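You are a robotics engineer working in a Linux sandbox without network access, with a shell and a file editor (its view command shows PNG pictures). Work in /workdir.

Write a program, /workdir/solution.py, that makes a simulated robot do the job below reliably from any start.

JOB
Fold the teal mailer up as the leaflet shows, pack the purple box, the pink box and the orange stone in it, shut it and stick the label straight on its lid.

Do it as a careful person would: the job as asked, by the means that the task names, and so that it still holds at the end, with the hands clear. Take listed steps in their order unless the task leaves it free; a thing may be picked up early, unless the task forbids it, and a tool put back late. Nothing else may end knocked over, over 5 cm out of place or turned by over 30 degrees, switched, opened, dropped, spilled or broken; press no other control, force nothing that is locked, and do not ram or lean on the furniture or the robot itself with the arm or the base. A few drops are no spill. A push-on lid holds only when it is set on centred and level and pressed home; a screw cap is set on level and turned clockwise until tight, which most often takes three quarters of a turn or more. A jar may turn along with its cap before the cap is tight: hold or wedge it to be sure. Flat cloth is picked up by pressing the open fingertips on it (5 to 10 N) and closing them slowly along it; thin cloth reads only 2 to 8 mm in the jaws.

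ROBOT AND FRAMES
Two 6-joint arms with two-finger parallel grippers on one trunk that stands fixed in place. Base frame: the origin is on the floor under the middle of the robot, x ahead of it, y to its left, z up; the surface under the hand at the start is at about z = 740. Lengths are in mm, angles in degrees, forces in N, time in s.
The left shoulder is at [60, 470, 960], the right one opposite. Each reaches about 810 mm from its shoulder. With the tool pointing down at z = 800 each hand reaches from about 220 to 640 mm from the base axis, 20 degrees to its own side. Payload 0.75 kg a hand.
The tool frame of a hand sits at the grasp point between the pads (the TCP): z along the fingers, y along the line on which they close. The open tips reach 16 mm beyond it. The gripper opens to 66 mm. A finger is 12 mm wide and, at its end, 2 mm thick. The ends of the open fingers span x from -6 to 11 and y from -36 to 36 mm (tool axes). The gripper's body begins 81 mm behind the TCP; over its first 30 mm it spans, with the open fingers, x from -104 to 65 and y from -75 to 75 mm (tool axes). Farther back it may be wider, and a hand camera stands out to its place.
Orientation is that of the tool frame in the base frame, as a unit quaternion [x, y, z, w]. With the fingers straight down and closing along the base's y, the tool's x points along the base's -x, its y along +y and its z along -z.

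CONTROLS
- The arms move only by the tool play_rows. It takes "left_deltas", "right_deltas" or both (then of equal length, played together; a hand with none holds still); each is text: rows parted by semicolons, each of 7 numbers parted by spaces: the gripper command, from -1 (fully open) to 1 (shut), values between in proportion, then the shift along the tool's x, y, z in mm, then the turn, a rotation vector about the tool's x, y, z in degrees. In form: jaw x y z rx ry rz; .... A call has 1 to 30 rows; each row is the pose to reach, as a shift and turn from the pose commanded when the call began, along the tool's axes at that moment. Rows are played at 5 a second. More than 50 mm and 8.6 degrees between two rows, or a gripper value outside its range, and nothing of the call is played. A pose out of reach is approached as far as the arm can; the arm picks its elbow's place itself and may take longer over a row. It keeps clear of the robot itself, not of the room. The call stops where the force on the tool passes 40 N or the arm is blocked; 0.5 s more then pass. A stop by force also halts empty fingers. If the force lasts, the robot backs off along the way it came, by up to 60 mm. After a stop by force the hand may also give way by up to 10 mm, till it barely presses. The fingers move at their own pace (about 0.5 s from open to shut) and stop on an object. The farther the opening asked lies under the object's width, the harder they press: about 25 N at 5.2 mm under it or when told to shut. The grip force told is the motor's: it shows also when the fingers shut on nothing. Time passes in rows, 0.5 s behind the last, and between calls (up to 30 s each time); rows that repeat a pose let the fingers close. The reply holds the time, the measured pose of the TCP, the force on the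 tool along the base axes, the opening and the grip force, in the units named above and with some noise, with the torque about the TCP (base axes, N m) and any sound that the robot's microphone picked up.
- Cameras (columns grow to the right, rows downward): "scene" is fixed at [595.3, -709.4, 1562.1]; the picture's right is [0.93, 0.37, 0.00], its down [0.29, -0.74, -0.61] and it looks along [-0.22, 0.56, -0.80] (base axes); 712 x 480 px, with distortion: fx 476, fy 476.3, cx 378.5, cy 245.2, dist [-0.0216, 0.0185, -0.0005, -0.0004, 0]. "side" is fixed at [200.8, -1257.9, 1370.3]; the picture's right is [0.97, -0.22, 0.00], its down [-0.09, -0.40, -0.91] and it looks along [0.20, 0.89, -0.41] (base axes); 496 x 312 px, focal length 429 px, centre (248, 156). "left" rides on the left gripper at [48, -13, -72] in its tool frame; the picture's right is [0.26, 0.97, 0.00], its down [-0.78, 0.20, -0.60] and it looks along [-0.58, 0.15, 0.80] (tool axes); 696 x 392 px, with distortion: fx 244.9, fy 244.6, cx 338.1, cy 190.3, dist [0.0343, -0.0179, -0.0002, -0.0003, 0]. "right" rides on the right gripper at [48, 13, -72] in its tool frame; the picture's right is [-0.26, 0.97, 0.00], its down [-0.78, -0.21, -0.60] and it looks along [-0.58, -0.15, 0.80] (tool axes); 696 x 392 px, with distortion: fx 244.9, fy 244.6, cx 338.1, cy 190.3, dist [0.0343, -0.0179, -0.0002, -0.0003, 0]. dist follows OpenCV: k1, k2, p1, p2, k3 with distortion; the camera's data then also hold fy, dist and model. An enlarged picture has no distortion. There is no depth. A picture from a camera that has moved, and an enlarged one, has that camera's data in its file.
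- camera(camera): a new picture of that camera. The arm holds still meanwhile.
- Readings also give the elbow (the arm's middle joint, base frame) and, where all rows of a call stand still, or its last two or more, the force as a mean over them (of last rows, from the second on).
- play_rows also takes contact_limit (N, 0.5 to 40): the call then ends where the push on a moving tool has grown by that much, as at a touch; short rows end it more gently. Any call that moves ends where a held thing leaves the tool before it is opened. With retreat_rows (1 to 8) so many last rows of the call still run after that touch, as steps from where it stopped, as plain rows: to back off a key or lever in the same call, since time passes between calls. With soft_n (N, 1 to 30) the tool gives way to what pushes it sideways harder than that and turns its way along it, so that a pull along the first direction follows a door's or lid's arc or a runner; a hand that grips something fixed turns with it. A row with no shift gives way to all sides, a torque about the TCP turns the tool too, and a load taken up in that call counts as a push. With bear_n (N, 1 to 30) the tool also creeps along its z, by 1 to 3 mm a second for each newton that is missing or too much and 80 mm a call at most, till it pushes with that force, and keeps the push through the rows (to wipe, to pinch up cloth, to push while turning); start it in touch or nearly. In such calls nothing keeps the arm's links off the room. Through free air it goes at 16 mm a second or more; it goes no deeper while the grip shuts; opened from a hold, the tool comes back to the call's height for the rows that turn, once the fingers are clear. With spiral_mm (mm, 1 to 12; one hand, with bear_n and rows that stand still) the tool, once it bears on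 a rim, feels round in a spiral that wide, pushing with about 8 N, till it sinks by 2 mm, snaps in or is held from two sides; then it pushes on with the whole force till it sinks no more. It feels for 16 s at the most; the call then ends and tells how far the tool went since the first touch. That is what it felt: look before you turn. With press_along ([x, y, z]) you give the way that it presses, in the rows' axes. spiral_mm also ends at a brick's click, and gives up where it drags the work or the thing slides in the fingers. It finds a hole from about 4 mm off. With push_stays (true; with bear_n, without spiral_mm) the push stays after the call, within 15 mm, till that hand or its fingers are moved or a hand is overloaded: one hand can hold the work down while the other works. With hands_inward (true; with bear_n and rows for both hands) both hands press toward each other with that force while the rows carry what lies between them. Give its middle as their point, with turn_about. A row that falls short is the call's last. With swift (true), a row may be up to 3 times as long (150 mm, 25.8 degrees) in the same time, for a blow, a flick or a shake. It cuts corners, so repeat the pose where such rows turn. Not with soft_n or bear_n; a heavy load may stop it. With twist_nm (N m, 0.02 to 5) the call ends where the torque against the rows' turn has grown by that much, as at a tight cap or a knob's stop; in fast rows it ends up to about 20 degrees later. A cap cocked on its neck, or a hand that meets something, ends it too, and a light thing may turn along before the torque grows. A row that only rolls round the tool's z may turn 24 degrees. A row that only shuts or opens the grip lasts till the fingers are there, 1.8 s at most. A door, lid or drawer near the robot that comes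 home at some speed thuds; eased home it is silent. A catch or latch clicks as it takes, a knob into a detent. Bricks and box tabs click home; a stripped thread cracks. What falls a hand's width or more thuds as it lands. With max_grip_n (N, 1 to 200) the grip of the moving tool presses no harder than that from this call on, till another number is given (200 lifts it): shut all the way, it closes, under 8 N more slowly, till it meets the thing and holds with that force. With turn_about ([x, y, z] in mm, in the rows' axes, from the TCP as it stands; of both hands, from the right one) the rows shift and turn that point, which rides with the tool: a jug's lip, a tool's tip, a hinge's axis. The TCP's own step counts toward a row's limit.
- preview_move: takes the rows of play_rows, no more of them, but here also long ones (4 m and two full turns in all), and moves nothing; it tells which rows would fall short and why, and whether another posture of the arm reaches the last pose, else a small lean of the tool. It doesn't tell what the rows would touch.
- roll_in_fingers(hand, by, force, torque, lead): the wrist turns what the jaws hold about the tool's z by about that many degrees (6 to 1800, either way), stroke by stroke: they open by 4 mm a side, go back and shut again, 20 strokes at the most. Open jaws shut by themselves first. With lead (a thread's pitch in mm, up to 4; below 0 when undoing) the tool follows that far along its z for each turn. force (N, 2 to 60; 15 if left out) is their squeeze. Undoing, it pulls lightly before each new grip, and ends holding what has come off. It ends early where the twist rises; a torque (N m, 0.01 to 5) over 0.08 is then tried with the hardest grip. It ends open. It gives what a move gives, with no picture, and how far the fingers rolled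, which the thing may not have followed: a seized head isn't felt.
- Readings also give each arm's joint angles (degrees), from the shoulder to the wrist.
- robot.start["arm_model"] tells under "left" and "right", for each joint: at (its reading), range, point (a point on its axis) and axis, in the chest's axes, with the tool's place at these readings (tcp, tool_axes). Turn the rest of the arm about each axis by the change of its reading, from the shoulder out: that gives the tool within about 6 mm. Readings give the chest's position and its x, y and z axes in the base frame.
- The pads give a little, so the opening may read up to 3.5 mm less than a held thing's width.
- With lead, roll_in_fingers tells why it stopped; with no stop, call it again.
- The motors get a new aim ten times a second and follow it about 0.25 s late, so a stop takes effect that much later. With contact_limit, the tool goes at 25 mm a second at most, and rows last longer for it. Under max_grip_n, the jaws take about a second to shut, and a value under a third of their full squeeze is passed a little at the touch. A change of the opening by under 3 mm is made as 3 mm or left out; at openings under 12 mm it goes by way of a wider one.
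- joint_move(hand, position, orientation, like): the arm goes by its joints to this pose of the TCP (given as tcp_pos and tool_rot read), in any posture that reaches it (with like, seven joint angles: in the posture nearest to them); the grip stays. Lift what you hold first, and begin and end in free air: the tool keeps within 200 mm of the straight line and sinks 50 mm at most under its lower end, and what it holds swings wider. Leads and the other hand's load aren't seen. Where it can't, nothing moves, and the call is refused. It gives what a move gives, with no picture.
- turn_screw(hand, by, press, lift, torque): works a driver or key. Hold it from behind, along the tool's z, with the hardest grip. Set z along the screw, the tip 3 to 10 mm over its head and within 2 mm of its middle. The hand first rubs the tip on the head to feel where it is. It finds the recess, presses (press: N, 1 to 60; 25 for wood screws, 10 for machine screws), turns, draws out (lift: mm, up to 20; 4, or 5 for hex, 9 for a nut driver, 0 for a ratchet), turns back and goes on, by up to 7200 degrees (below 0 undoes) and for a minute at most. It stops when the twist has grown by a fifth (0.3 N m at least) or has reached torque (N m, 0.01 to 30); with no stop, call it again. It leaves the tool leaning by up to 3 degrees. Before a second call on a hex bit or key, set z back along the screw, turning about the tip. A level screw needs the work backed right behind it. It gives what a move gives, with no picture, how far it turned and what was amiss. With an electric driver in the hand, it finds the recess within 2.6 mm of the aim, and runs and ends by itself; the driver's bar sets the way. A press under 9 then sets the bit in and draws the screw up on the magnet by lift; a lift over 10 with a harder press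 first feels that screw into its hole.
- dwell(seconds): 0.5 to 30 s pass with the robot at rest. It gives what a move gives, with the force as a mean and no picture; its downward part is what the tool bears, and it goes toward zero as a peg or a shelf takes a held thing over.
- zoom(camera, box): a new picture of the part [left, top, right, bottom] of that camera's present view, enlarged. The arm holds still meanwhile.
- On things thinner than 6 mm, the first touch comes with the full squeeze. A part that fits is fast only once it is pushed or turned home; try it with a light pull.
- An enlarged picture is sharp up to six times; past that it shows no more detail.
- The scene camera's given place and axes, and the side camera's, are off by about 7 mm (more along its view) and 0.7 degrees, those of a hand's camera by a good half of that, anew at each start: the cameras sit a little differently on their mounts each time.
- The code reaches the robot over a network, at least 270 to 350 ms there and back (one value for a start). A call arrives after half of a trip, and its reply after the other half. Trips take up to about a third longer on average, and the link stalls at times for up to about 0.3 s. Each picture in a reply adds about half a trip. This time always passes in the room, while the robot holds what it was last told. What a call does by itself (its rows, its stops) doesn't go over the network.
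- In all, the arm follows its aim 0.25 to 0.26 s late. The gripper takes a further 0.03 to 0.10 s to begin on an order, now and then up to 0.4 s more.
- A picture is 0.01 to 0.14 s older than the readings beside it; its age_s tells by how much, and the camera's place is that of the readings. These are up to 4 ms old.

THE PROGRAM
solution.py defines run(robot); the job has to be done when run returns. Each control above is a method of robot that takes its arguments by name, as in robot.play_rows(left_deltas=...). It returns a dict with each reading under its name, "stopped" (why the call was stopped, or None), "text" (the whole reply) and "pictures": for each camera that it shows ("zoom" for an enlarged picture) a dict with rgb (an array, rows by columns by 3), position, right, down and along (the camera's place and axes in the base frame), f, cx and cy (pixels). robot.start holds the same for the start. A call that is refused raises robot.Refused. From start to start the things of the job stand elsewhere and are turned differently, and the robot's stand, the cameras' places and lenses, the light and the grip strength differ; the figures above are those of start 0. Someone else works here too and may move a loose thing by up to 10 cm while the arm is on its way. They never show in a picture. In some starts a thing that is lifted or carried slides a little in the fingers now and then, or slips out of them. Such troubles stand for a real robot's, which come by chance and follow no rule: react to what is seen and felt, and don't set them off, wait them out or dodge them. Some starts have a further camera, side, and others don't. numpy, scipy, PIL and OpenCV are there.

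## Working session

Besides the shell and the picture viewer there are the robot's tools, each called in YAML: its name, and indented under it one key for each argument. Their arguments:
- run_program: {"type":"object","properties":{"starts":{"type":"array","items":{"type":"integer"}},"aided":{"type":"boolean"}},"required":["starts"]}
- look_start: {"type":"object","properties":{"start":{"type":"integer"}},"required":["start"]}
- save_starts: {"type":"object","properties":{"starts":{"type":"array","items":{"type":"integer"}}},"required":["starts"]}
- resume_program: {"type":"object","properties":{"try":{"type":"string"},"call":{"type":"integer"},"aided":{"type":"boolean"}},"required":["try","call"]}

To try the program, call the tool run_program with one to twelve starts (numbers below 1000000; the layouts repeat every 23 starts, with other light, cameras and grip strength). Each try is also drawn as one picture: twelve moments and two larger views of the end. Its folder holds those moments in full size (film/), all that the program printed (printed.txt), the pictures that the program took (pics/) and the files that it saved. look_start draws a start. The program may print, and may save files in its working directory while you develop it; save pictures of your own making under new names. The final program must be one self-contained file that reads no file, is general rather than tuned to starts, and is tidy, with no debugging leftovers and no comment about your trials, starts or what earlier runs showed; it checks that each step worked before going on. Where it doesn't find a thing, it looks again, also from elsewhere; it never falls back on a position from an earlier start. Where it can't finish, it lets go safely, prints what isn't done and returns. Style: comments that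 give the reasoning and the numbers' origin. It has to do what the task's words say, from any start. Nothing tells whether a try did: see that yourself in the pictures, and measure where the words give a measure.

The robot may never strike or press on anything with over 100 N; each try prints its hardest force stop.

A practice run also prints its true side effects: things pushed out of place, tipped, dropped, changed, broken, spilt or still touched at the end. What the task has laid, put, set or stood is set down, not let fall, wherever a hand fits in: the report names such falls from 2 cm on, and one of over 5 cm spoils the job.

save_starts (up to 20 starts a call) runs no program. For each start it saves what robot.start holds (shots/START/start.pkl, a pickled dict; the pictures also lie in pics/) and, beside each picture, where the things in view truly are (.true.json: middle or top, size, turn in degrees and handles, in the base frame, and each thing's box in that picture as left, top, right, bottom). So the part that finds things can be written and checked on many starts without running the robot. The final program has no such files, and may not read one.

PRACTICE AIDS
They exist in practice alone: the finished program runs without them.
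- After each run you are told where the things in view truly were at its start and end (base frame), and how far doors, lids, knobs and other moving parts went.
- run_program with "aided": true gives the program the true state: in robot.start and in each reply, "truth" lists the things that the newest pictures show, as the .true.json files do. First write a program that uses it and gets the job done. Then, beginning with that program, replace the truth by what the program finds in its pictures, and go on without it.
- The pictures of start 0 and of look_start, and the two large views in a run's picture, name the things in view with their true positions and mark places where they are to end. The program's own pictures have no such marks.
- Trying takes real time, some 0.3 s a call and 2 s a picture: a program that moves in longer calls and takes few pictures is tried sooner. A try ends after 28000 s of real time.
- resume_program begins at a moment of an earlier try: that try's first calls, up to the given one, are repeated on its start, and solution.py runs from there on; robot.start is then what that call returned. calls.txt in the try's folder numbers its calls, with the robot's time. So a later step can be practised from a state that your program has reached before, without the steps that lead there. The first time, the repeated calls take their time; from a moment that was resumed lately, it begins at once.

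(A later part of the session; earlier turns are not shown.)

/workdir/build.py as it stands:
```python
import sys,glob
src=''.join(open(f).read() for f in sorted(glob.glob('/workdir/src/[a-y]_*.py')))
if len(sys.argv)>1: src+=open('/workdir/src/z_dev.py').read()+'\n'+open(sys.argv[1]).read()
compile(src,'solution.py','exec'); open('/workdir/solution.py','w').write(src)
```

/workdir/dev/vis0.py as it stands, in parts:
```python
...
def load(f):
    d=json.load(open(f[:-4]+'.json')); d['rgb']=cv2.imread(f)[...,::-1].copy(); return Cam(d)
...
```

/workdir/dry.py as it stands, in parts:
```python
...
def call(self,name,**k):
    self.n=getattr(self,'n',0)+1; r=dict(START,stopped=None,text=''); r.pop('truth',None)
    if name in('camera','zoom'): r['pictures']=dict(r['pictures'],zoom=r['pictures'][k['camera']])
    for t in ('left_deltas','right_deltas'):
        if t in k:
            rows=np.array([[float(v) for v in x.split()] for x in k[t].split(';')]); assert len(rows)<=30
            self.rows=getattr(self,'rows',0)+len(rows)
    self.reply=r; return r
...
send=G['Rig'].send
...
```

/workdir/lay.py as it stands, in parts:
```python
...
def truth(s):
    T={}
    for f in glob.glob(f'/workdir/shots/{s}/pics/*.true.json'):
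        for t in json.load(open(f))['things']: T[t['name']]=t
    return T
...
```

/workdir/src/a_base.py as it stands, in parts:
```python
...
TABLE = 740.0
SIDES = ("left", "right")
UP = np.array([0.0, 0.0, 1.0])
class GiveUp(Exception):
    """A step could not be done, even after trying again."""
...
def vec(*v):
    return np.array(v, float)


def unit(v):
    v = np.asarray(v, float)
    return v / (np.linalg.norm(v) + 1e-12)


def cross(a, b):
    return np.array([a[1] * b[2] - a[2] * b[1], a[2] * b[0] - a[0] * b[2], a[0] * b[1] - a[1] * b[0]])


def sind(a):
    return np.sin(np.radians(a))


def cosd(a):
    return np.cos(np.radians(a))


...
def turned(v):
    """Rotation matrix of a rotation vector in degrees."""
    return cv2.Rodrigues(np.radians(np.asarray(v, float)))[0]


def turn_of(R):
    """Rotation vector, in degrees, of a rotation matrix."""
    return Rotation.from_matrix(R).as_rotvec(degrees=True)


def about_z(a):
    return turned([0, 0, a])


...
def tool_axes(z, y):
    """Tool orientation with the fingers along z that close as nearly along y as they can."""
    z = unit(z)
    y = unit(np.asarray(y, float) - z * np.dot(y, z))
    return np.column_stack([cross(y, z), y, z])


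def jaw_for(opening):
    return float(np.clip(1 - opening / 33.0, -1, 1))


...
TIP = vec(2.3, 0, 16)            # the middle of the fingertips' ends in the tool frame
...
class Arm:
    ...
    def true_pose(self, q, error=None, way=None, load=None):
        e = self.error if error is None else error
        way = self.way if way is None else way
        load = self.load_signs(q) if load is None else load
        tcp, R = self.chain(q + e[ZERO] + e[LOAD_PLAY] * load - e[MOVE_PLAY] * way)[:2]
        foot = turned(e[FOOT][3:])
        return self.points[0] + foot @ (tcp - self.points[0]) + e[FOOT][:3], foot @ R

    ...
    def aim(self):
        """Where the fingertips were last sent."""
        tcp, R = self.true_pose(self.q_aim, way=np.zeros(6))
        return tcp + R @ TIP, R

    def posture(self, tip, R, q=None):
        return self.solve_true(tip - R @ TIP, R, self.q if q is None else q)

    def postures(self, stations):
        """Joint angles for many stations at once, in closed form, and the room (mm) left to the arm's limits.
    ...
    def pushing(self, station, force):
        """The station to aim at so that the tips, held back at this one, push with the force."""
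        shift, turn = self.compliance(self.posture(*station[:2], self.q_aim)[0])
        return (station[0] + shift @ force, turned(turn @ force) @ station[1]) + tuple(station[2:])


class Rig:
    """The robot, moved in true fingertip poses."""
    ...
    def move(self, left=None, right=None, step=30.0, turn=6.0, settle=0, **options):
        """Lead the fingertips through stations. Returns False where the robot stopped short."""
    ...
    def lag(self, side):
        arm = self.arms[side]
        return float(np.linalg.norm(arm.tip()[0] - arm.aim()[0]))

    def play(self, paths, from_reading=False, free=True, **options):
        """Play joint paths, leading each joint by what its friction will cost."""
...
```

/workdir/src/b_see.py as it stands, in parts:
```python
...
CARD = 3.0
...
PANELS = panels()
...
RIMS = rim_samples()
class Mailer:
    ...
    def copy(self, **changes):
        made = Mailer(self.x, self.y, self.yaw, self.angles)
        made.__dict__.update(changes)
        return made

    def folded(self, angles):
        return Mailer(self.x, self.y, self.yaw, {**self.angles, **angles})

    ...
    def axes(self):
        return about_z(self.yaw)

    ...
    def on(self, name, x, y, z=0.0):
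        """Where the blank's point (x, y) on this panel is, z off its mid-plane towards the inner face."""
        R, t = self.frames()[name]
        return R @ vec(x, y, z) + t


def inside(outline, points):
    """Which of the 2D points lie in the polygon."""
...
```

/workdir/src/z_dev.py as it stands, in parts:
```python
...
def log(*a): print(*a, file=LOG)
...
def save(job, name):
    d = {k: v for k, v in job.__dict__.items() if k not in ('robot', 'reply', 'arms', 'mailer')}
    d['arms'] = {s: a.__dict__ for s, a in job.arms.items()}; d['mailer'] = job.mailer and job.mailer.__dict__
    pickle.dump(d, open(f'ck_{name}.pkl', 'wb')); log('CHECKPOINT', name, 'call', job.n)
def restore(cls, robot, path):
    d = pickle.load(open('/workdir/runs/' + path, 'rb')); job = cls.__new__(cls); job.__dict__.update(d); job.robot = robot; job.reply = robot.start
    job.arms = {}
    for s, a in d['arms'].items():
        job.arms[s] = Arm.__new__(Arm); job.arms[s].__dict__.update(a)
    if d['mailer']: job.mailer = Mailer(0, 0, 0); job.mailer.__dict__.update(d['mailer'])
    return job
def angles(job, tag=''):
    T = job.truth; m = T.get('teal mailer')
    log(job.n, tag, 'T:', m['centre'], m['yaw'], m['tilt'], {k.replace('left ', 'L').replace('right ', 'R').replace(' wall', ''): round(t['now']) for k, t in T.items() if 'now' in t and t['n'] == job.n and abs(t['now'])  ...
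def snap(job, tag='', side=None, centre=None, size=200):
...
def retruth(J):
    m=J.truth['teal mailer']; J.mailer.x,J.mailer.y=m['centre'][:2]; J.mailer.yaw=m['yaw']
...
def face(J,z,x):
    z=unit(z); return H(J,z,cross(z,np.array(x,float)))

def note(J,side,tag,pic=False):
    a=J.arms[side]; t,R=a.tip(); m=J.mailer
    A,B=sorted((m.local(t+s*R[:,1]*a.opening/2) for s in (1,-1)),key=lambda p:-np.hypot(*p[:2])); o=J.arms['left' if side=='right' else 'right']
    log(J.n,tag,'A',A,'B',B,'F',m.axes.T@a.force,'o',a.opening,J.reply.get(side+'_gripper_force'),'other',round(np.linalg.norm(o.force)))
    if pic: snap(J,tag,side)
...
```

```bash
cd /workdir; cat > src/d_shape.py <<'E'


# ---------------------------------------------------------------- keeping the hands clear

class Solid:
    """A convex body, given as rings of four corners each."""

    def __init__(self, rings):
        rings = np.array(rings, float)
        self.planes = np.unique(ConvexHull(rings.reshape(-1, 3)).equations.round(4), axis=0)
        edges = [(r[k], r[k - 1]) for r in rings for k in range(4)] + [(a[k], b[k]) for a, b in zip(rings, rings[1:]) for k in range(4)]
        self.points = np.unique(np.vstack([np.linspace(a, b, int(np.linalg.norm(b - a) / 22) + 2) for a, b in edges]).round(2), axis=0)

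    def distance(self, points):
        return (points @ self.planes[:, :3].T + self.planes[:, 3]).max(1)


def hand_part(*sections):
    """From rectangular sections: depth behind the fingertips, x from, x to, y from, y to."""
    return Solid([[(x0, y0, -d), (x1, y0, -d), (x1, y1, -d), (x0, y1, -d)] for d, x0, x1, y0, y1 in sections])


# Measured on pictures of the gripper; the origin is the point between the fingertips' ends.
FINGER = hand_part((0, -4.8, 4.9, 0, 2.2), (30, -16, 14, 0, 14), (65, -28, 28, 0, 25), (90, -28, 28, 0, 25))
PALM = (hand_part((88, -32, 28, -75, 75), (125, -32, 28, -75, 75)),       # rail
        hand_part((125, -37, 33, -35, 35), (245, -37, 33, -35, 35)),      # motor and wrist
        hand_part((86, 28, 64, -26, 26), (122, 28, 64, -26, 26)),         # the camera in use
        hand_part((100, -114, -32, -26, 26), (165, -114, -32, -26, 26)))  # the stalk opposite
PALM_POINTS = np.vstack([part.points for part in PALM])


def hand_points(station):
    """Points on the palm and on the fingers of a hand at this station."""
    tip, R, jaw = station
    finger = FINGER.points + (0, 16.5 * (1 - jaw), 0)
    return PALM_POINTS @ R.T + tip, np.vstack([finger, finger * (1, -1, 1)]) @ R.T + tip


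def hand_distance(station, points, fingers=True):
    """How near the points come to the hand, or to its palm alone."""
    tip, R, jaw = station
    local = (points - tip) @ R
    local = local[(np.abs(local - (-25, 0, -120)) < (140, 125, 175)).all(1)]
    if not len(local):
        return 50.0
    parts = [part.distance(local).min() for part in PALM]
    if fingers:
        parts.append(FINGER.distance(np.c_[local[:, 0], np.abs(local[:, 1]) - 16.5 * (1 - jaw), local[:, 2]]).min())
    return min(parts)


def surface_samples(name):
    outline = PANELS[name][3]
    grid = np.stack(np.meshgrid(*[np.arange(a + 8, b, 18) for a, b in zip(outline.min(0), outline.max(0))]), -1).reshape(-1, 2)
    grid = grid[inside(outline, grid)]
    return np.vstack([RIMS[name][0][::2], np.c_[grid, np.zeros(len(grid))]])


SURFACES = {name: surface_samples(name) for name in PANELS}


def card_points(mailer, names=PANELS):
    frames = mailer.frames()
    return np.vstack([SURFACES[name] @ frames[name][0].T + frames[name][1] for name in names])


class Surroundings:
    """What a hand has to keep clear of: the table, the robot's own plate, things, card that stands up, the other hand."""

    def __init__(self, things, mailer, touched=(), others=()):
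        self.things, self.others = things, others
        card = card_points(mailer, [name for name in PANELS if name not in touched])
        self.points = np.vstack([card[card[:, 2] > TABLE + 8]] + [thing.points for thing in things])

    def clearance(self, station):
        palm, fingers = hand_points(station)
        hand = np.vstack([palm, fingers])
        # The plate that carries the arms ends at x = 175 and is 833 high.
        gaps = [palm[:, 2].min() - TABLE - CARD, np.maximum(hand[:, 0] - 175, hand[:, 2] - 833).min(), hand_distance(station, self.points)]
        gaps += [thing.distance(hand).min() for thing in self.things]
        gaps += [min(hand_distance(other, hand), hand_distance(station, np.vstack(hand_points(other)))) - 4 for other in self.others]
        return min(gaps)


def other_side(side):
    return SIDES[side == "left"]


def some(stations, count=5):
    return [stations[k] for k in np.unique(np.linspace(0, len(stations) - 1, count).round().astype(int))]


class Hands(Eyes):
    """The robot, choosing among ways to hold its hands and finding paths between them."""

    things = ()

    def station(self, side):
        return self.arms[side].aim() + (self.arms[side].jaw,)

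    def go(self, side, stations, **options):
        return self.move(**{side: stations}, **options)

    def around(self, side, touched=(), mailer=None, others=None):
        others = [self.station(other_side(side))] if others is None else others
        return Surroundings(self.things, mailer or self.mailer, touched, others)

    def best(self, side, options, around):
        """Of (cost, stations) pairs the one that is cheapest once tight reach and clearance are charged for."""
        arm, ranked = self.arms[side], []
        for cost, stations in options:
            q, room = arm.postures(stations)
            if room.min() > 0 and np.abs(np.diff(q, axis=0)).max(initial=0) < 100:
                ranked.append((cost + max(0, 30 - room.min()) ** 2 / 30 + np.abs(q[:, 5]).max() / 60, len(ranked), stations))
        found = (np.inf, None)
        for cost, _, stations in sorted(ranked):
            if cost >= found[0]:
                break
            gap = min(around.clearance(station) for station in some(stations))
            cost += max(0, 20 - gap) ** 2 / 6 if gap > 3 else np.inf
            if cost < found[0]:
                found = (cost, stations)
        return found

    def choose(self, side, options, around, purpose):
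        stations = self.best(side, options, around)[1]
        if stations is None:
            raise GiveUp(f"the {side} hand has no room to {purpose}")
        return stations

    def travel(self, side, goal, settle=0):
        """Go from one free place to another by the joints, over whatever stands between."""
        arm, around, start = self.arms[side], self.around(side), self.station(side)
        enough = min(25, around.clearance(start) - 2, around.clearance(goal) - 2)
        paths = []
        for height in (0, 40, 80, 130, 190, 250):
            ends = []
            for tip, R, jaw in (start, goal):
                raised = [(tip + UP * height + unit((arm.points[1] - tip) * (1, 1, 0)) * back, R, jaw) for back in range(0, height + 1, 20)]
                room = arm.postures(raised)[1]
                ends.append(raised[np.argmax(np.minimum(room, 3))])
            q = arm.postures([start] + ends + [goal])[0]
            rows = []
            for a, b, jaw in zip(q, q[1:], (start[2], goal[2], goal[2])):
                count = int(np.ceil(np.abs((b - a) / (3, 3, 4, 7, 6, 7)).max() + 1e-6))
                rows += [(a + (b - a) * f, jaw) for f in np.arange(1, count + 1) / count]
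            poses = [arm.true_pose(q, way=np.zeros(6)) + (jaw,) for q, jaw in rows[::2]]
            paths.append((min(around.clearance((tcp + R @ TIP, R, jaw)) for tcp, R, jaw in poses), rows))
            if paths[-1][0] >= enough:
                break
        rows = max(paths, key=lambda path: path[0])[1]
        rows[-1] = (arm.posture(*goal[:2], rows[-1][0])[0], goal[2])
        done = self.play({side: rows})
        if done and settle and self.lag(side) > 1.2:
            done = self.play({side: rows[-1:]}, from_reading=True)
        return done

    def park(self, side):
        self.travel(side, self.rest(side))
E
cat > src/e_fold.py <<'E'


# ---------------------------------------------------------------- folding

SHUT, OPEN = 1.0, -1.0
TAGS = {"L": -1, "R": 1}


def branch(name):
    """A panel with all that hang on it."""
    return [name] + [n for child, (parent, *_) in PANELS.items() if parent == name for n in branch(child)]


def leaning(out, lean, slant=0.0, roll=0.0):
    """Tool axes: the fingers down and closing along out, the wrist leaning towards out, then slanted round it."""
    return turned(out * slant) @ tool_axes(-UP * cosd(lean) - out * sind(lean), out) @ about_z(roll)


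def low_corner(R, width=2.2):
    """How far a fingertip's lowest corner lies under its middle."""
    return 5 * abs(R[2, 0]) + width * abs(R[2, 1])


def backed(station, distance, jaw=None):
    """The station drawn back along the fingers."""
    return station[0] - distance * station[1][:, 2], station[1], station[2] if jaw is None else jaw


def raised(station, height):
    return (station[0] + UP * height,) + tuple(station[1:])


class Edge:
    """A free edge of the flat blank: the panel that folds, a point of its crease, the way out, and how far the edge is."""

    def __init__(self, mailer, name, along):
        _, crease, out, _ = PANELS[name]
        self.name = name
        self.length = {"front": 57.4, "outer": 121.9}.get(name.split(" ")[0], 49.5)
        self.crease, self.out = mailer.at(*(crease + along * np.abs(cross(out, UP)))), mailer.axes @ out

    def way(self, angle):
        return self.out * cosd(angle) + UP * sind(angle)

    def at(self, radius, angle, off=0.0):
        """A point off the panel's outer face."""
        return self.crease + UP * CARD / 2 + radius * self.way(angle) + (CARD / 2 + off) * self.way(angle - 90)


def edges(mailer, name):
    """Places to work on a panel's edge: the middle of an ear's straight end, both sides of the front wall's notch."""
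    return [Edge(mailer, name, along) for along in ((-38, 38) if name == "front" else (75,) if "ear" in name else (-25, 0, 25))]


class Folder(Hands):
    # ------------------------------------------------------------ raking up a flat edge

    def rake_ways(self, mailer, name):
        for edge in edges(mailer, name):
            for slant in (0, -10, 10, -20, 20, -30, 30):
                for roll in (0, 180):
                    for tilt in (38, 30, 24):
                        yield abs(slant) * 0.4 + (38 - tilt), self.rake_stations(edge, slant, roll, tilt)

    @staticmethod
    def rake_stations(edge, slant, roll, tilt):
        def grip(opening, rise):
            """The outer tip on the table just beyond the edge, and the inner one this far above the card."""
            R = leaning(edge.out, np.degrees(np.arcsin((CARD + rise) / opening)), slant, roll)
            outer = edge.at(edge.length + 2.5, 0) + UP * low_corner(R)
            return outer - R[:, 1] * np.sign(R[:, 1] @ edge.out) * opening / 2, R, jaw_for(opening)

        start, axis = grip(66, 0.6), cross(edge.out, UP)
        closing = [grip(66 - 3.2 * k, 0.3 - 0.3 * k) for k in range(1, 8)]
        tip, R, jaw = closing[3]
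        return [raised(start, 45), start] + closing + [(edge.crease + turned(axis * tilt) @ (tip - edge.crease), turned(axis * tilt) @ R, jaw)]

    def rake(self, side, name):
        """Pinch a flat panel between a fingertip at its edge and one pressing near its crease, and tip it up."""
        arm = self.arms[side]
        above, start, *closing, end = self.choose(side, self.rake_ways(self.mailer, name), self.around(side), "lift an edge")
        self.travel(side, above)
        self.go(side, [raised(start, 7)], settle=1)
        self.go(side, [start, arm.pushing(start, -3 * UP)], step=3, free=False)
        self.note(side, "down")
        # The hand levels out as the jaws close, until the inner tip drags the edge against the outer one.
        for station in closing:
            self.go(side, [arm.pushing(station, -3 * UP)] * 2, free=False, max_grip_n=6)
            if arm.opening > 33 * (1 - station[2]) + 0.8 and self.reply[side + "_gripper_force"] > 3.5:
                break
        self.note(side, "in")
        edge, swing = edges(self.mailer, name)[0], turn_of(end[1] @ closing[3][1].T)
        hinge = edge.crease + edge.out * (2.5 + min(edge.length - arm.opening, 0)) + UP * CARD
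        turns = [turned(unit(swing) * a) for a in np.r_[1, 2, 3.5, np.arange(5, np.linalg.norm(swing) + 1, 2.5)]]
        path = [(hinge + Q @ (station[0] - hinge), Q @ station[1], jaw_for(arm.opening - 6)) for Q in turns]
        self.go(side, [arm.pushing(s, -4 * UP) for s in path], free=False)
        self.note(side, "up", True)
        self.go(side, [backed(path[-1], 0, OPEN)] * 2 + [backed(path[-1], 45, OPEN)], free=False, max_grip_n=200)
        self.mailer = self.mailer.folded({name: 10})

    # ------------------------------------------------------------ holding the blank

    def press_ways(self, side, mailer):
        home = unit((self.arms[side].points[1] - mailer.at(0, 0, 0)) * (1, 1, 0))
        for x in (-70, 0, 70):
            for y in (-30, 30):
                for lean in (25, 10, 40):
                    for roll in (0, 90, -90):
                        station = (mailer.at(x, y, CARD + 2), leaning(home, lean, 0, roll), SHUT)
                        yield abs(lean - 25) / 5, [raised(station, 60), station]

    def press_floor(self, side, work):
        above, station = self.choose(side, self.press_ways(side, self.mailer), self.around(side, others=some(work)), "hold the blank down")
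        self.travel(side, above)
        self.go(side, [raised(station, 8)])
        self.go(side, [station, self.arms[side].pushing(station, -2 * UP)], step=3, free=False)
        self.note(side, "press")

    def lift_off(self, side):
        tip, R = self.arms[side].tip()
        self.go(side, [(tip, R), (tip + UP * 70, R)], free=False)

    def pinch_ways(self, side, mailer, name):
        """Ways to take an upright panel from above, 18 mm under its top edge."""
        upright = mailer.folded({name: 90})
        normal = upright.frames()[name][0][:, 2]
        spots = [(x, -92) for x in (-65, -40, 40, 65)] if name == "front" else [(TAGS[name[-1]] * 122, 84)]
        for spot in spots:
            for slant in (0, -15, 15, -30, 30):
                for roll in (0, 180):
                    station = (upright.on(name, *spot), leaning(normal, 0, slant, roll), jaw_for(40))
                    yield abs(slant) / 8, [backed(station, 55), station]

    def pinch(self, side, name, work=()):
        arm = self.arms[side]
        around = self.around(side, branch(name), others=some(work, 8) or None)
        above, station = self.choose(side, self.pinch_ways(side, self.mailer, name), around, "take hold of the blank")
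        self.travel(side, above)
        self.go(side, [station], step=15, settle=1)
        self.go(side, [station[:2] + (SHUT,)] * 4, max_grip_n=200)
        self.note(side, "pinch")
        return 1.0 < arm.opening < 6

    def let_go(self, side):
        station = self.station(side)
        self.go(side, [backed(station, 0, jaw_for(40))] * 2 + [backed(station, 55, jaw_for(40))], step=20)

    # ------------------------------------------------------------ folding a panel that lies on the table

    def sweep_ways(self, mailer, name, peak):
        for edge in edges(mailer, name):
            for lean in (30, 18, 7):
                for slant in (0, -15, 15, -30, 30):
                    for roll in (0, 180):
                        yield (30 - lean) / 2 + abs(slant) / 5, self.sweep_stations(edge, peak, leaning(edge.out, lean, slant, roll))

    @staticmethod
    def sweep_stations(edge, peak, R):
        def tip(radius, angle):
            at = edge.at(radius, angle, 1.0) + UP * low_corner(R)
            return at + UP * max(0, TABLE + 3 + low_corner(R) - at[2]), R, SHUT

        length = edge.length
        arc = [tip(length - np.interp(a, [0, 30], [7, 14]), a) for a in np.linspace(0, peak, int(peak * length / 500) + 2)]
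        return [raised(tip(length + 14, 0), 45), tip(length + 10, 0)] + arc

    def sweep(self, side, name, peak, lifter=None):
        """Slip the shut fingers under a panel's edge and push it over to this angle."""
        above, outside, under, *arc = self.choose(side, self.sweep_ways(self.mailer, name, peak), self.around(side, branch(name)), "fold " + name)
        self.travel(side, above)
        if lifter:
            held = self.station(lifter)
            self.go(lifter, [raised(held, 35)], step=12)
        self.go(side, [outside], step=15, settle=1)
        self.go(side, [under], step=4, free=False)
        self.note(side, "under", True)
        if lifter:
            self.move(**{lifter: [held], side: arc[:1]}, step=10, free=False)
        self.go(side, arc, step=10, free=False)
        self.note(side, "peak", True)
        rest = 0.56 * (peak - 6.5)
        back = arc[:int(len(arc) * max(rest - 15, 0) / peak):-1]
        edge = edges(self.mailer, name)[0]
        clear = (back[-1][0] + 26 * edge.way(rest - 15),) + back[-1][1:]
        self.go(side, back + [clear, raised(clear, 40)], step=15)
        self.mailer = self.mailer.folded({name: rest})

    # ------------------------------------------------------------ folding an ear of the upright front wall

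    def ear_ways(self, mailer, name, peak):
        upright = mailer.folded({"front": 90})
        for turn in range(0, 360, 45):
            R = leaning(about_z(turn) @ mailer.axes[:, 0], 0)
            # Where it meets the ear's top edge, the pair of shut fingers is about 22 mm thick.
            arc = [(upright.folded({name: a}).on(name, TAGS[name[-1]] * 120, -88, -12.5), R, SHUT) for a in np.linspace(-25, peak, 14)]
            yield 0, [raised(arc[0], 50)] + arc

    def turn_ear(self, side, name, peak):
        above, *arc = self.choose(side, self.ear_ways(self.mailer, name, peak), self.around(side, branch("front")), "fold " + name)
        self.travel(side, above)
        self.go(side, arc[:1], step=15)
        self.go(side, arc[1:], step=10, free=False)
        self.note(side, "peak", True)
        rest = 0.56 * (peak - 6.5)
        back = arc[:int(len(arc) * (rest + 5) / (peak + 25)) - 1:-1]
        self.go(side, back + [raised(back[-1], 50)], step=15)
        self.mailer = self.mailer.folded({name: rest})
E
cat >> src/z_dev.py <<'E'
TN={'front':'front wall','back':'back wall','lid':'lid','flap':'flap'}
for t,w in (('L','left'),('R','right')):
    TN.update({f'front ear {t}':f'{w} front ear',f'back ear {t}':f'{w} back ear',f'outer {t}':f'{w} outer wall',f'top {t}':f'{w} wall top',f'inner {t}':f'{w} inner wall',f'wing {t}':f'{w} lid wing'})
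def see(J,tag,side=None):
    snap(J,tag,side)
    if 'DRY' in globals(): return
    retruth(J)
    for k,v in TN.items():
        if v in J.truth and 'now' in J.truth[v] and J.truth[v]['n']==J.n: J.mailer.angles[k]=J.truth[v]['now']
_best=Hands.best
def _logged(self,side,options,around):
    r=_best(self,side,options,around)
    if r[1] and not getattr(self,'quiet',0):
        q,room=self.arms[side].postures(r[1]); R=self.mailer.axes.T@r[1][1][1]
        log('   best',side,round(r[0],1),'room',round(room.min()),'gap',round(min(around.clearance(s) for s in some(r[1]))),'at',self.mailer.local(r[1][1][0]).round(),'z',R[:,2].round(2).tolist(),'x',R[:,0].round(1).tolist())
    return r
Hands.best=_logged
E
cat > x.py <<'E'
def run(robot):
    J=restore(Folder,robot,'026_start22/ck_placed.pkl'); retruth(J)
    work=lambda side,name,peak: J.best(side,J.sweep_ways(J.mailer,name,peak),J.around(side,branch(name),others=[]))[1]
    ear=lambda side,name,peak: J.best(side,J.ear_ways(J.mailer,name,peak),J.around(side,branch('front'),others=[]))[1]
    J.rake('left','back ear L'); see(J,'raked','left')
    J.press_floor('right',work('left','back ear L',158))
    J.sweep('left','back ear L',158); see(J,'ear','left')
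    J.lift_off('right'); J.park('right')
    J.pinch('left','back ear L',work('right','front',162))
    J.sweep('right','front',162,'left'); see(J,'front')
    J.park('right'); J.let_go('left')
    save(J,'front')
    J.pinch('left','front',work('right','back ear R',158)+ear('right','front ear R',158))
    J.sweep('right','back ear R',158,'left'); see(J,'ear')
    J.turn_ear('right','front ear R',158); see(J,'fear')
    J.sweep('right','outer R',30,'left'); see(J,'side')
    J.let_go('left'); J.park('left')
    J.pinch('right','front',ear('left','front ear L',158))
    J.turn_ear('left','front ear L',158); see(J,'fear')
    J.sweep('left','outer L',30,'right'); see(J,'side')
    J.let_go('right'); J.park('right'); J.park('left'); see(J,'end'); save(J,'flat')
E
python3 build.py x.py; time python3 dry.py 22 -v | grep -v ' A \['; python3 -c "
import pickle; print(list(pickle.load(open('/workdir/truths.pkl','rb'))[14]))"
```

```text
dry run ok
   best left 21.5 room 30 gap 33 at [-109.   74.    4.] z [0.05, 0.5, -0.86] x [-0.0, -0.9, -0.5]
   best left 0.3 room 59 gap 49 at [-150.   75.    4.] z [0.5, 0.0, -0.87] x [0.0, -1.0, 0.0]
   best right 0.3 room 31 gap 22 at [70. 30.  5.] z [-0.34, 0.26, -0.91] x [0.7, -0.6, -0.4]
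   best left 0.3 room 59 gap 25 at [-150.   75.    4.] z [0.5, 0.0, -0.87] x [0.0, -1.0, 0.0]
   best right 8.8 room 69 gap 16 at [  38. -120.    4.] z [0.0, 0.31, -0.95] x [1.0, 0.0, 0.0]
   best left 1.6 room 30 gap 18 at [-90.  84.  34.] z [0.0, 0.0, -1.0] x [0.0, -1.0, 0.0]
   best right 8.8 room 69 gap 16 at [  38. -120.    4.] z [0.0, 0.31, -0.95] x [1.0, 0.0, 0.0]
CHECKPOINT front call 98
   best right 0.2 room 55 gap 49 at [150.  75.   4.] z [-0.5, -0.0, -0.87] x [0.0, -1.0, -0.0]
   best right 0.1 room 76 gap 50 at [112. -77.  37.] z [0.0, 0.0, -1.0] x [0.7, -0.7, 0.0]
   best left 5.3 room 47 gap 19 at [-65. -53.  41.] z [0.5, -0.0, -0.87] x [-0.9, 0.0, -0.5]
   best right 0.2 room 55 gap 46 at [150.  75.   4.] z [-0.5, -0.0, -0.87] x [0.0, -1.0, -0.0]
   best right 0.4 room 76 gap 19 at [112. -77.  37.] z [0.0, 0.0, -1.0] x [0.7, -0.7, 0.0]
   best right 0.4 room 79 gap 40 at [225.  25.   4.] z [-0.5, -0.0, -0.87] x [0.0, -1.0, -0.0]
   best left 0.2 room 73 gap 45 at [-112.  -77.   37.] z [0.0, 0.0, -1.0] x [-0.7, -0.7, 0.0]
   best right 5.4 room 56 gap 28 at [ 65. -53.  41.] z [-0.5, -0.0, -0.87] x [-0.9, -0.0, 0.5]
   best left 0.2 room 73 gap 28 at [-112.  -77.   37.] z [0.0, 0.0, -1.0] x [-0.7, -0.7, 0.0]
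   best left 0.4 room 65 gap 40 at [-225.   25.    4.] z [0.5, 0.0, -0.87] x [0.0, -1.0, 0.0]
CHECKPOINT flat call 152

['teal mailer', 'purple box', 'teal mailer inside', 'pink box', 'orange stone', 'label', 'teal mailer left back ear', 'teal mailer back wall', 'teal mailer left outer wall', 'teal mailer left lid wing', 'teal mailer left wall top', 'label feeder', 'teal mailer lid', 'teal mailer left inner wall', 'teal mailer left front ear', 'teal mailer front wall']
real	0m2.032s
user	0m2.133s
sys	0m0.048s
```

resume_program:
  try: "runs/026_start22"
  call: 56
  aided: true

```text
start 22: the program ran to its end; ended at 325 s after 97 calls; force stops 4, the hardest at 48 N; side effects: none; picture: runs/036_start22/film.png
truly, at the start (base frame, mm): teal mailer middle [352.0, -22.0, 741.0], turned -92.0 degrees; purple box middle [481.0, 242.0, 748.0], turned -166.0 degrees; teal mailer inside top [356.0, -22.0, 743.0], turned -92.0 degrees; pink box middle [259.0, -388.0, 748.0], turned -93.0 degrees; orange stone middle [404.0, -512.0, 749.0], turned -100.0 degrees; label middle [342.0, -363.0, 815.0], turned -90.0 degrees; label feeder middle [379.0, -364.0, 777.0], turned -90.0 degrees; teal mailer right inner wall middle [347.0, -209.0, 741.0], turned to 0.0 degrees (shut 90.0, open 0.0); teal mailer front wall middle [271.0, -20.0, 741.0], turned to -0.0 degrees (shut 90.0, open 0.0); teal mailer right wall top middle [348.0, -177.0, 741.0], turned to 0.0 degrees (shut 90.0, open 0.0); teal mailer left front ear middle [275.0, 93.0, 741.0], turned to -0.0 degrees (shut 90.0, open 0.0); teal mailer left outer wall middle [355.0, 100.0, 741.0], turned to -0.0 degrees (shut 90.0, open 0.0); teal mailer right outer wall middle [349.0,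 -145.0, 741.0], turned to -0.0 degrees (shut 90.0, open 0.0); teal mailer left wall top middle [356.0, 133.0, 741.0], turned to 0.0 degrees (shut 90.0, open 0.0); teal mailer right front ear middle [269.0, -133.0, 741.0], turned to -0.0 degrees (shut 90.0, open 0.0); teal mailer back wall middle [434.0, -24.0, 741.0], turned to -0.0 degrees (shut 90.0, open 0.0)
truly, at the end (base frame, mm): teal mailer middle [405.0, 1.0, 742.0], turned -88.0 degrees; purple box middle [489.0, 261.0, 748.0], turned -173.0 degrees; teal mailer inside top [409.0, 1.0, 743.0], turned -88.0 degrees; pink box middle [259.0, -388.0, 748.0], turned -93.0 degrees; orange stone middle [404.0, -512.0, 749.0], turned -100.0 degrees; label middle [342.0, -363.0, 815.0], turned -90.0 degrees; label feeder middle [379.0, -363.0, 777.0], turned -90.0 degrees; teal mailer left inner wall middle [397.0, 188.0, 744.0], turned to 1.0 degrees (shut 90.0, open 0.0); teal mailer right inner wall middle [412.0, -185.0, 742.0], turned to 0.4 degrees (shut 90.0, open 0.0); teal mailer left wall top middle [398.0, 156.0, 742.0], turned to 0.8 degrees (shut 90.0, open 0.0); teal mailer right wall top middle [411.0, -153.0, 742.0], turned to 0.5 degrees (shut 90.0, open 0.0); teal mailer right front ear middle [329.0, -115.0, 742.0], turned to 1.0 degrees (shut 90.0, open 0.0); teal mailer left front ear middle [320.0, 111.0, 742.0], turned to 0.9 degrees (shut 90.0, open 0.0); teal mailer left outer wall middle [400.0, 124.0, 742.0], turned to 0.7 degrees (shut 90.0, open 0.0); teal mailer right outer wall middle [410.0, -121.0, 742.0], turned to -0.0 degrees (shut 90.0, open 0.0); mailer leaflet middle [671.0, -343.0, 873.0], turned -95.0 degrees
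truly, parts that move: teal mailer right inner wall turns from 90 (shut) to 0 (open) degrees: 0 at the start, 0 to 0.4 on the way, 0.4 at the end; teal mailer front wall turns from 90 (shut) to 0 (open) degrees: -0 at the start, -0.6 to 5.5 on the way, 0.2 at the end; teal mailer right wall top turns from 90 (shut) to 0 (open) degrees: 0 at the start, 0 to 0.5 on the way, 0.5 at the end; teal mailer left front ear turns from 90 (shut) to 0 (open) degrees: -0 at the start, -0 to 0.9 on the way, 0.9 at the end; teal mailer left outer wall turns from 90 (shut) to 0 (open) degrees: -0 at the start, -0 to 6.5 on the way, 0.7 at the end; teal mailer right outer wall turns from 90 (shut) to 0 (open) degrees: -0 at the start, -0.4 to 1.8 on the way, -0 at the end; teal mailer left wall top turns from 90 (shut) to 0 (open) degrees: 0 at the start, 0 to 3 on the way, 0.8 at the end; teal mailer right front ear turns from 90 (shut) to 0 (open) degrees: -0 at the start, -0 to 4.4 on the way, 1 at the end
```

```bash
cd /workdir; W=230 ./L 6 320 | grep -v best
```

```text
/workdir/runs/036_start22
60 down A [-142.6   74.7    3.8] B [-76.7  73.1   6.8] F [-2.5 -3.1 18.1] o 66.0 0.1 other 2
61 in A [-143.    74.9    3.7] B [-78.9  73.6   6.2] F [-4.7 -4.1 15.5] o 64.2 3.7 other 3
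62 up A [-130.6   72.7   32.4] B [-78.6  71.9   6. ] F [-5.4 -2.7 12.5] o 58.4 1.7 other 2
63 up T: [391.0, -4.0, 742.0] -88.0 0 {'Lback ear': 38}
65 raked T: [392.0, -5.0, 742.0] -88.0 0 {'Lback ear': 14}
68 press A [69.7 26.4  5.4] B [69.7 26.4  5.4] F [ 1.8 -2.5 12.4] o 0.0 22.7 other 4
72 under A [-143.    77.5    0.2] B [-143.    77.5    0.2] F [-10.4  -7.6  10.5] o 0.0 22.9 other 17
73 under T: [394.0, -3.0, 741.0] -88.0 0 {'Lback ear': 14}
74 peak A [-64.7  75.   11.7] B [-64.7  75.   11.7] F [-4.6 -3.8  3.7] o 0.0 22.7 other 15
75 peak T: [397.0, -2.0, 741.0] -90.0 0 {'Lback ear': 163}
77 ear T: [397.0, -2.0, 741.0] -90.0 0 {'Lback ear': 88}
83 pinch A [-92.   83.7  32.8] B [-90.2  83.7  32.8] F [-3.6 -5.3  0.4] o 1.8 29.2 other 2
  ! 86 ["right hand out of reach, approached as far as the arm can: row 2 (row 2: the arm would meet the robot's body; short by 10.0 mm and 0.0 degrees)"]
87 under A [  34.9 -107.4    3.8] B [  34.9 -107.4    3.8] F [ 4.7 -4.   2.2] o 0.0 22.3 other 3
88 under T: [401.0, 1.0, 758.0] -89.0 7 {'Router': 2, 'Rfront ear': 4, 'Lback ear': 86, 'back': -4}
90 peak A [ 37.1 -40.1   6.4] B [ 37.1 -40.1   6.4] F [ 16.1 -16.4   3.9] o 0.0 22.1 other 15
91 peak T: [459.0, 24.0, 742.0] -75.0 1 {'Linner': 2, 'Rfront ear': 1, 'Lwall top': 2, 'Louter': 5, 'front': 6, 'Lback ear': 93, 'back': 2}
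93 front T: [405.0, -1.0, 742.0] -88.0 0 {'Lback ear': 91, 'Llid wing': 1}
CHECKPOINT front call 95
99 pinch A [-65.6 -50.8  39.2] B [-65.6 -50.8  39.2] F [ 0.3 -0.3 -3. ] o 0.0 22.5 other 2
104 under A [134.1  76.4   3.8] B [134.1  76.4   3.8] F [ 2.3 -5.1  1.5] o 0.0 22.8 other 4
105 under T: [405.0, 1.0, 742.0] -88.0 0 {}
107 peak A [60.2 74.7 17.6] B [60.2 74.7 17.6] F [ 3.1 -4.7  2.1] o 0.0 22.5 other 2
108 peak T: [405.0, 1.0, 742.0] -88.0 0 {}
110 ear T: [405.0, 1.0, 742.0] -88.0 0 {'Lback ear': 88}
113 peak A [ 68.8 -29.4  36.2] B [ 68.8 -29.4  36.2] F [ 5.2 -3.9  0.8] o 0.0 22.3 other 2
114 peak T: [405.0, 1.0, 742.0] -88.0 0 {}
116 fear T: [405.0, 1.0, 742.0] -88.0 0 {'Lback ear': 88}
  ! 119 ['stops so far: 1, the hardest at 48 N', 'stopped in row 4 (right hand): the force on the tool passed its limit at 48 N (the readings are from after the stop); the commanded pose is now the measured one']
  ! 120 ['stops so far: 2, the hardest at 48 N', 'stopped in row 8 (right hand): the force on the tool passed its limit at 44 N (the readings are from after the stop); the commanded pose is now the measured one']
120 under A [228.2  42.7  36.2] B [228.2  42.7  36.2] F [0.2 1.4 5.4] o 0.0 0.0 other 1
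121 under T: [405.0, 1.0, 742.0] -88.0 0 {'Lback ear': 88}
  ! 122 ['stops so far: 3, the hardest at 48 N', 'stopped in row 4 (right hand): the force on the tool passed its limit at 44 N (the readings are from after the stop); the commanded pose is now the measured one']
  ! 123 ['stops so far: 4, the hardest at 48 N', 'stopped in row 5 (right hand): the force on the tool passed its limit at 46 N (the readings are from after the stop); the commanded pose is now the measured one']
123 peak A [228.5  47.1  35.8] B [228.5  47.1  35.8] F [0.  0.7 3.3] o 0.0 0.0 other 2
124 peak T: [405.0, 1.0, 742.0] -88.0 0 {'Lback ear': 88}
126 side T: [405.0, 1.0, 742.0] -88.0 0 {'Lback ear': 88}
132 pinch A [ 63.5 -51.1  44.4] B [ 63.5 -51.1  44.4] F [ 0.6 -3.3  2.1] o 0.0 22.4 other 4
135 peak A [-64.  -29.8  41.2] B [-64.  -29.8  41.2] F [-6.8 -4.1  1.3] o 0.0 22.7 other 4
136 peak T: [405.0, 1.0, 742.0] -88.0 0 {'Lback ear': 88}
138 fear T: [405.0, 1.0, 742.0] -88.0 0 {'Lback ear': 88}
143 under A [-205.9   27.8    7.9] B [-205.9   27.8    7.9] F [-1.9 -3.6  2.2] o 0.0 22.6 other 3
144 under T: [405.0, 1.0, 742.0] -88.0 0 {'Lback ear': 88}
146 peak A [-186.8   26.3   57.1] B [-186.8   26.3   57.1] F [-0.3 -0.3 -3.1] o 0.0 22.8 other 1
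147 peak T: [405.0, 1.0, 742.0] -88.0 0 {'Lback ear': 88}
149 side T: [405.0, 1.0, 742.0] -88.0 0 {'Lback ear': 88}
153 end T: [405.0, 1.0, 742.0] -88.0 0 {}
CHECKPOINT flat call 153
```

View /workdir/m.png

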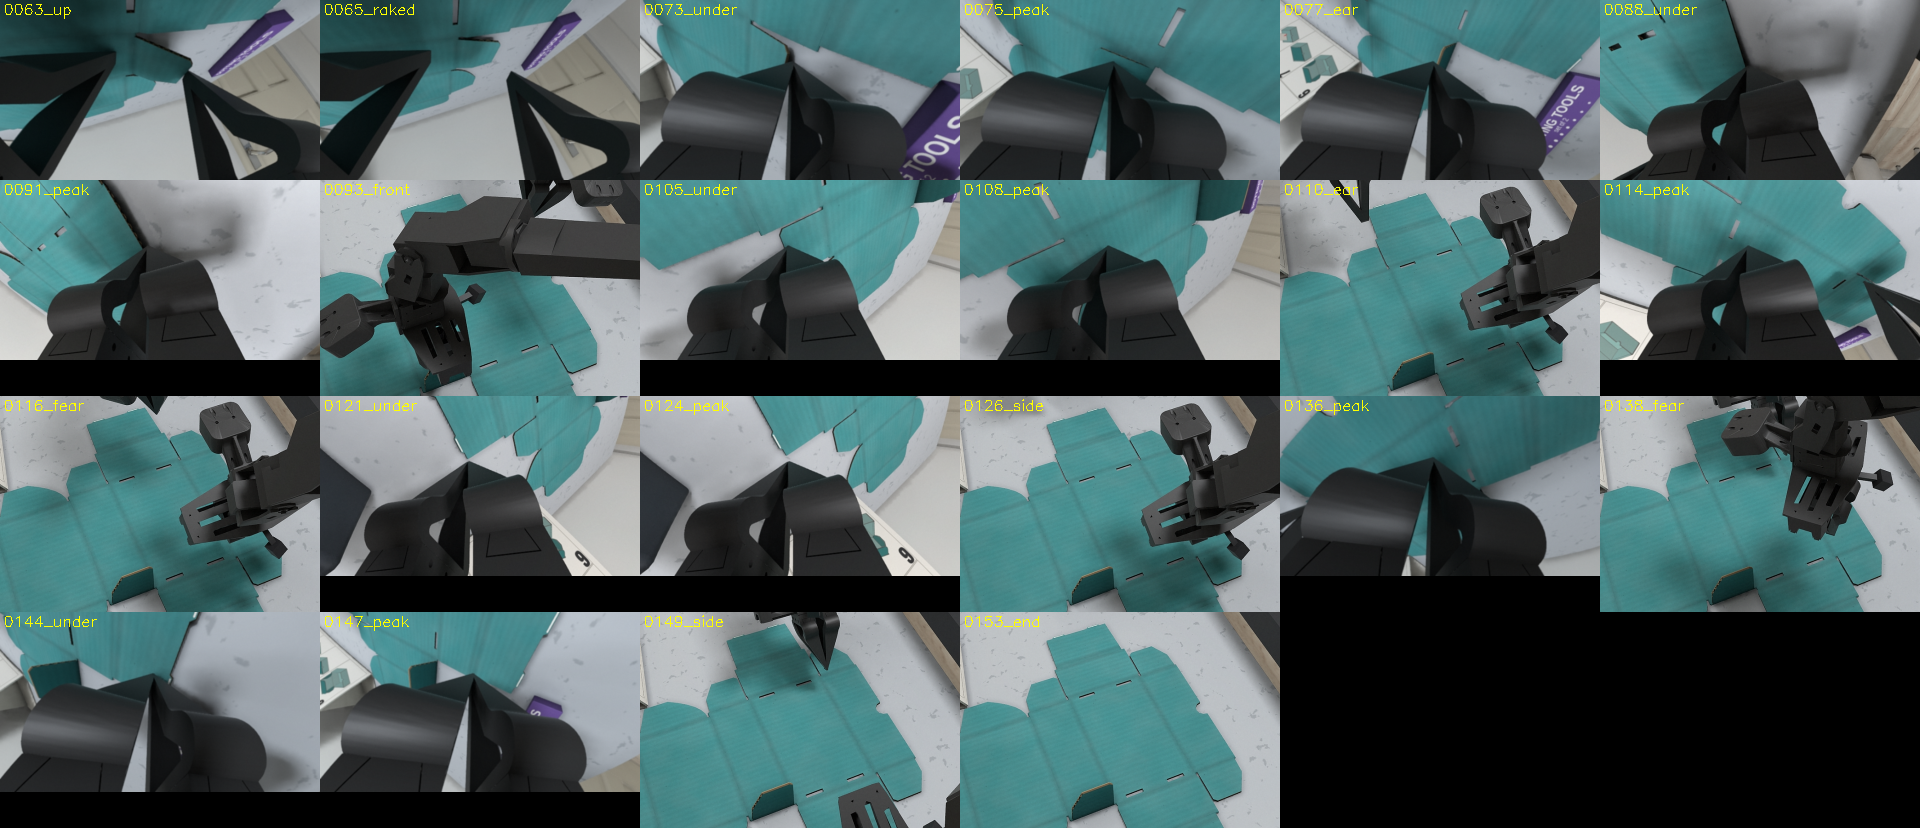

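```bash
cd /workdir; cat > x.py <<'E'
def run(robot):
    J=restore(Folder,robot,'026_start22/ck_placed.pkl'); retruth(J)
    rng=np.random.default_rng(1); D=[]; send=Rig.send
    def send2(self,rows,options):
        q0={s:self.arms[s].q.copy() for s in rows}; c0={s:self.arms[s].q_command.copy() for s in rows}
        ok=send(self,rows,options)
        for s in rows: a=self.arms[s]; D.append(dict(side=s,q0=q0[s],c0=c0[s],cmd=np.array([r[1] for r in rows[s]]),aim=a.q_aim.copy(),q=a.q.copy(),F=a.force.copy(),ok=ok,t=self.reply['t']))
        return ok
    Rig.send=send2
    for side in SIDES:
        a=J.arms[side]; n=0
        while n<14:
            p=J.mailer.at(-a.sign*rng.uniform(-40,220),rng.uniform(-100,110),rng.uniform(115,150)); R=leaning(about_z(rng.uniform(0,360))[:,0],rng.uniform(0,30),0,rng.uniform(0,360))
            if a.postures([(p,R)])[1][0]<25: continue
            n+=1; J.travel(side,(p,R,1))
            for k in range(5):
                d=unit(rng.normal(size=3))*rng.choice([4,10,20,30]); d=vec(0,0,-25) if k==0 else d
                if a.postures([(p+d,R)])[1][0]<5 or p[2]+d[2]<815: continue
                p=p+d; J.go(side,[(p,R)],step=rng.choice([4,10,15]),free=False)
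            if n%4==0:
                q=a.q.copy(); J.call('dwell',seconds=3); log('creep',(a.q-q).round(2).tolist())
        J.park(side)
    pickle.dump((D,{s:a.__dict__ for s,a in J.arms.items()}),open('D.pkl','wb'))
    if 'DRY' in globals(): return
    a=J.arms['right']
    for lean,roll in ((0,0),(0,90),(0,-90),(18,0),(30,0),(30,90),(30,-90),(45,0)):
      for y,z in ((-40,745),(-150,790)):
        R=leaning(vec(-1,0,0),lean,0,roll); tcp,Q=a.command
        P=[vec(x,y,z)-R@TIP for x in range(400,190,-10)]
        t=robot.preview_move(right_deltas='; '.join(' '.join(f'{v:.2f}' for v in np.r_[1,Q.T@(p-tcp),turn_of(Q.T@R)]) for p in [P[0]+UP*150]+P))['text']
        log(lean,roll,y,z,[round(np.maximum(h[:,0]-175,h[:,2]-833).min()) for h in [np.vstack(hand_points((p+R@TIP,R,1))) for p in P]][4::2],t[:330].replace('\n',' '))
E
python3 build.py x.py; time python3 dry.py 22
```

```text
dry run ok
real	0m1.220s
user	0m1.340s
sys	0m0.056s
```

resume_program:
  try: "runs/026_start22"
  call: 56

```text
start 22: the program ran to its end; ended at 540 s after 199 calls; force stops 0; side effects: none; picture: runs/037_start22/film.png
truly, at the start (base frame, mm): teal mailer middle [352.0, -22.0, 741.0], turned -92.0 degrees; purple box middle [481.0, 242.0, 748.0], turned -166.0 degrees; teal mailer inside top [356.0, -22.0, 743.0], turned -92.0 degrees; pink box middle [259.0, -388.0, 748.0], turned -93.0 degrees; orange stone middle [404.0, -512.0, 749.0], turned -100.0 degrees; label middle [342.0, -363.0, 815.0], turned -90.0 degrees; label feeder middle [379.0, -364.0, 777.0], turned -90.0 degrees; teal mailer right inner wall middle [347.0, -209.0, 741.0], turned to 0.0 degrees (shut 90.0, open 0.0); teal mailer front wall middle [271.0, -20.0, 741.0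], turned to -0.0 degrees (shut 90.0, open 0.0); teal mailer right wall top middle [348.0, -177.0, 741.0], turned to 0.0 degrees (shut 90.0, open 0.0); teal mailer left front ear middle [275.0, 93.0, 741.0], turned to -0.0 degrees (shut 90.0, open 0.0); teal mailer left outer wall middle [355.0, 100.0, 741.0], turned to -0.0 degrees (shut 90.0, open 0.0); teal mailer right outer wall middle [349.0, -145.0, 741.0], turned to -0.0 degrees (shut 90.0, open 0.0); teal mailer left wall top middle [356.0, 133.0, 741.0], turned to 0.0 degrees (shut 90.0, open 0.0); teal mailer right front ear middle [269.0, -133.0, 741.0], turned to -0.0 degrees (shut 90.0, open 0.0); teal mailer back wall middle [434.0, -24.0, 741.0], turned to -0.0 degrees (shut 90.0, open 0.0)
truly, at the end (base frame, mm): teal mailer middle [391.0, -5.0, 742.0], turned -88.0 degrees; purple box middle [481.0, 242.0, 748.0], turned -166.0 degrees; teal mailer inside top [395.0, -5.0, 743.0], turned -88.0 degrees; pink box middle [259.0, -388.0, 748.0], turned -93.0 degrees; orange stone middle [404.0, -512.0, 749.0], turned -100.0 degrees; label middle [342.0, -363.0, 815.0], turned -90.0 degrees; label feeder middle [379.0, -364.0, 777.0], turned -90.0 degrees; teal mailer right inner wall middle [397.0, -191.0, 742.0], turned to 0.0 degrees (shut 90.0, open 0.0); teal mailer left inner wall middle [384.0, 182.0, 742.0], turned to 0.0 degrees (shut 90.0, open 0.0); teal mailer right wall top middle [396.0, -160.0, 742.0], turned to 0.0 degrees (shut 90.0, open 0.0); teal mailer left wall top middle [385.0, 150.0, 742.0], turned to 0.0 degrees (shut 90.0, open 0.0); teal mailer right front ear middle [315.0, -120.0, 742.0], turned to 0.0 degrees (shut 90.0, open 0.0); teal mailer right outer wall middle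 [395.0, -127.0, 742.0], turned to 0.0 degrees (shut 90.0, open 0.0); teal mailer left front ear middle [307.0, 105.0, 742.0], turned to 0.0 degrees (shut 90.0, open 0.0); teal mailer left outer wall middle [386.0, 118.0, 742.0], turned to 0.0 degrees (shut 90.0, open 0.0); mailer leaflet middle [668.0, -341.0, 873.0], turned -94.0 degrees
truly, parts that move: teal mailer right inner wall turns from 90 (shut) to 0 (open) degrees: 0 at the start, 0 to 0 on the way, 0 at the end; teal mailer front wall turns from 90 (shut) to 0 (open) degrees: -0 at the start, -0 to -0 on the way, 0 at the end; teal mailer right wall top turns from 90 (shut) to 0 (open) degrees: 0 at the start, 0 to 0 on the way, 0 at the end; teal mailer left front ear turns from 90 (shut) to 0 (open) degrees: -0 at the start, -0 to -0 on the way, 0 at the end; teal mailer left outer wall turns from 90 (shut) to 0 (open) degrees: -0 at the start, -0 to -0 on the way, 0 at the end; teal mailer right outer wall turns from 90 (shut) to 0 (open) degrees: -0 at the start, -0 to -0 on the way, 0 at the end; teal mailer left wall top turns from 90 (shut) to 0 (open) degrees: 0 at the start, 0 to 0 on the way, 0 at the end; teal mailer right front ear turns from 90 (shut) to 0 (open) degrees: -0 at the start, -0 to -0 on the way, 0 at the end
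```

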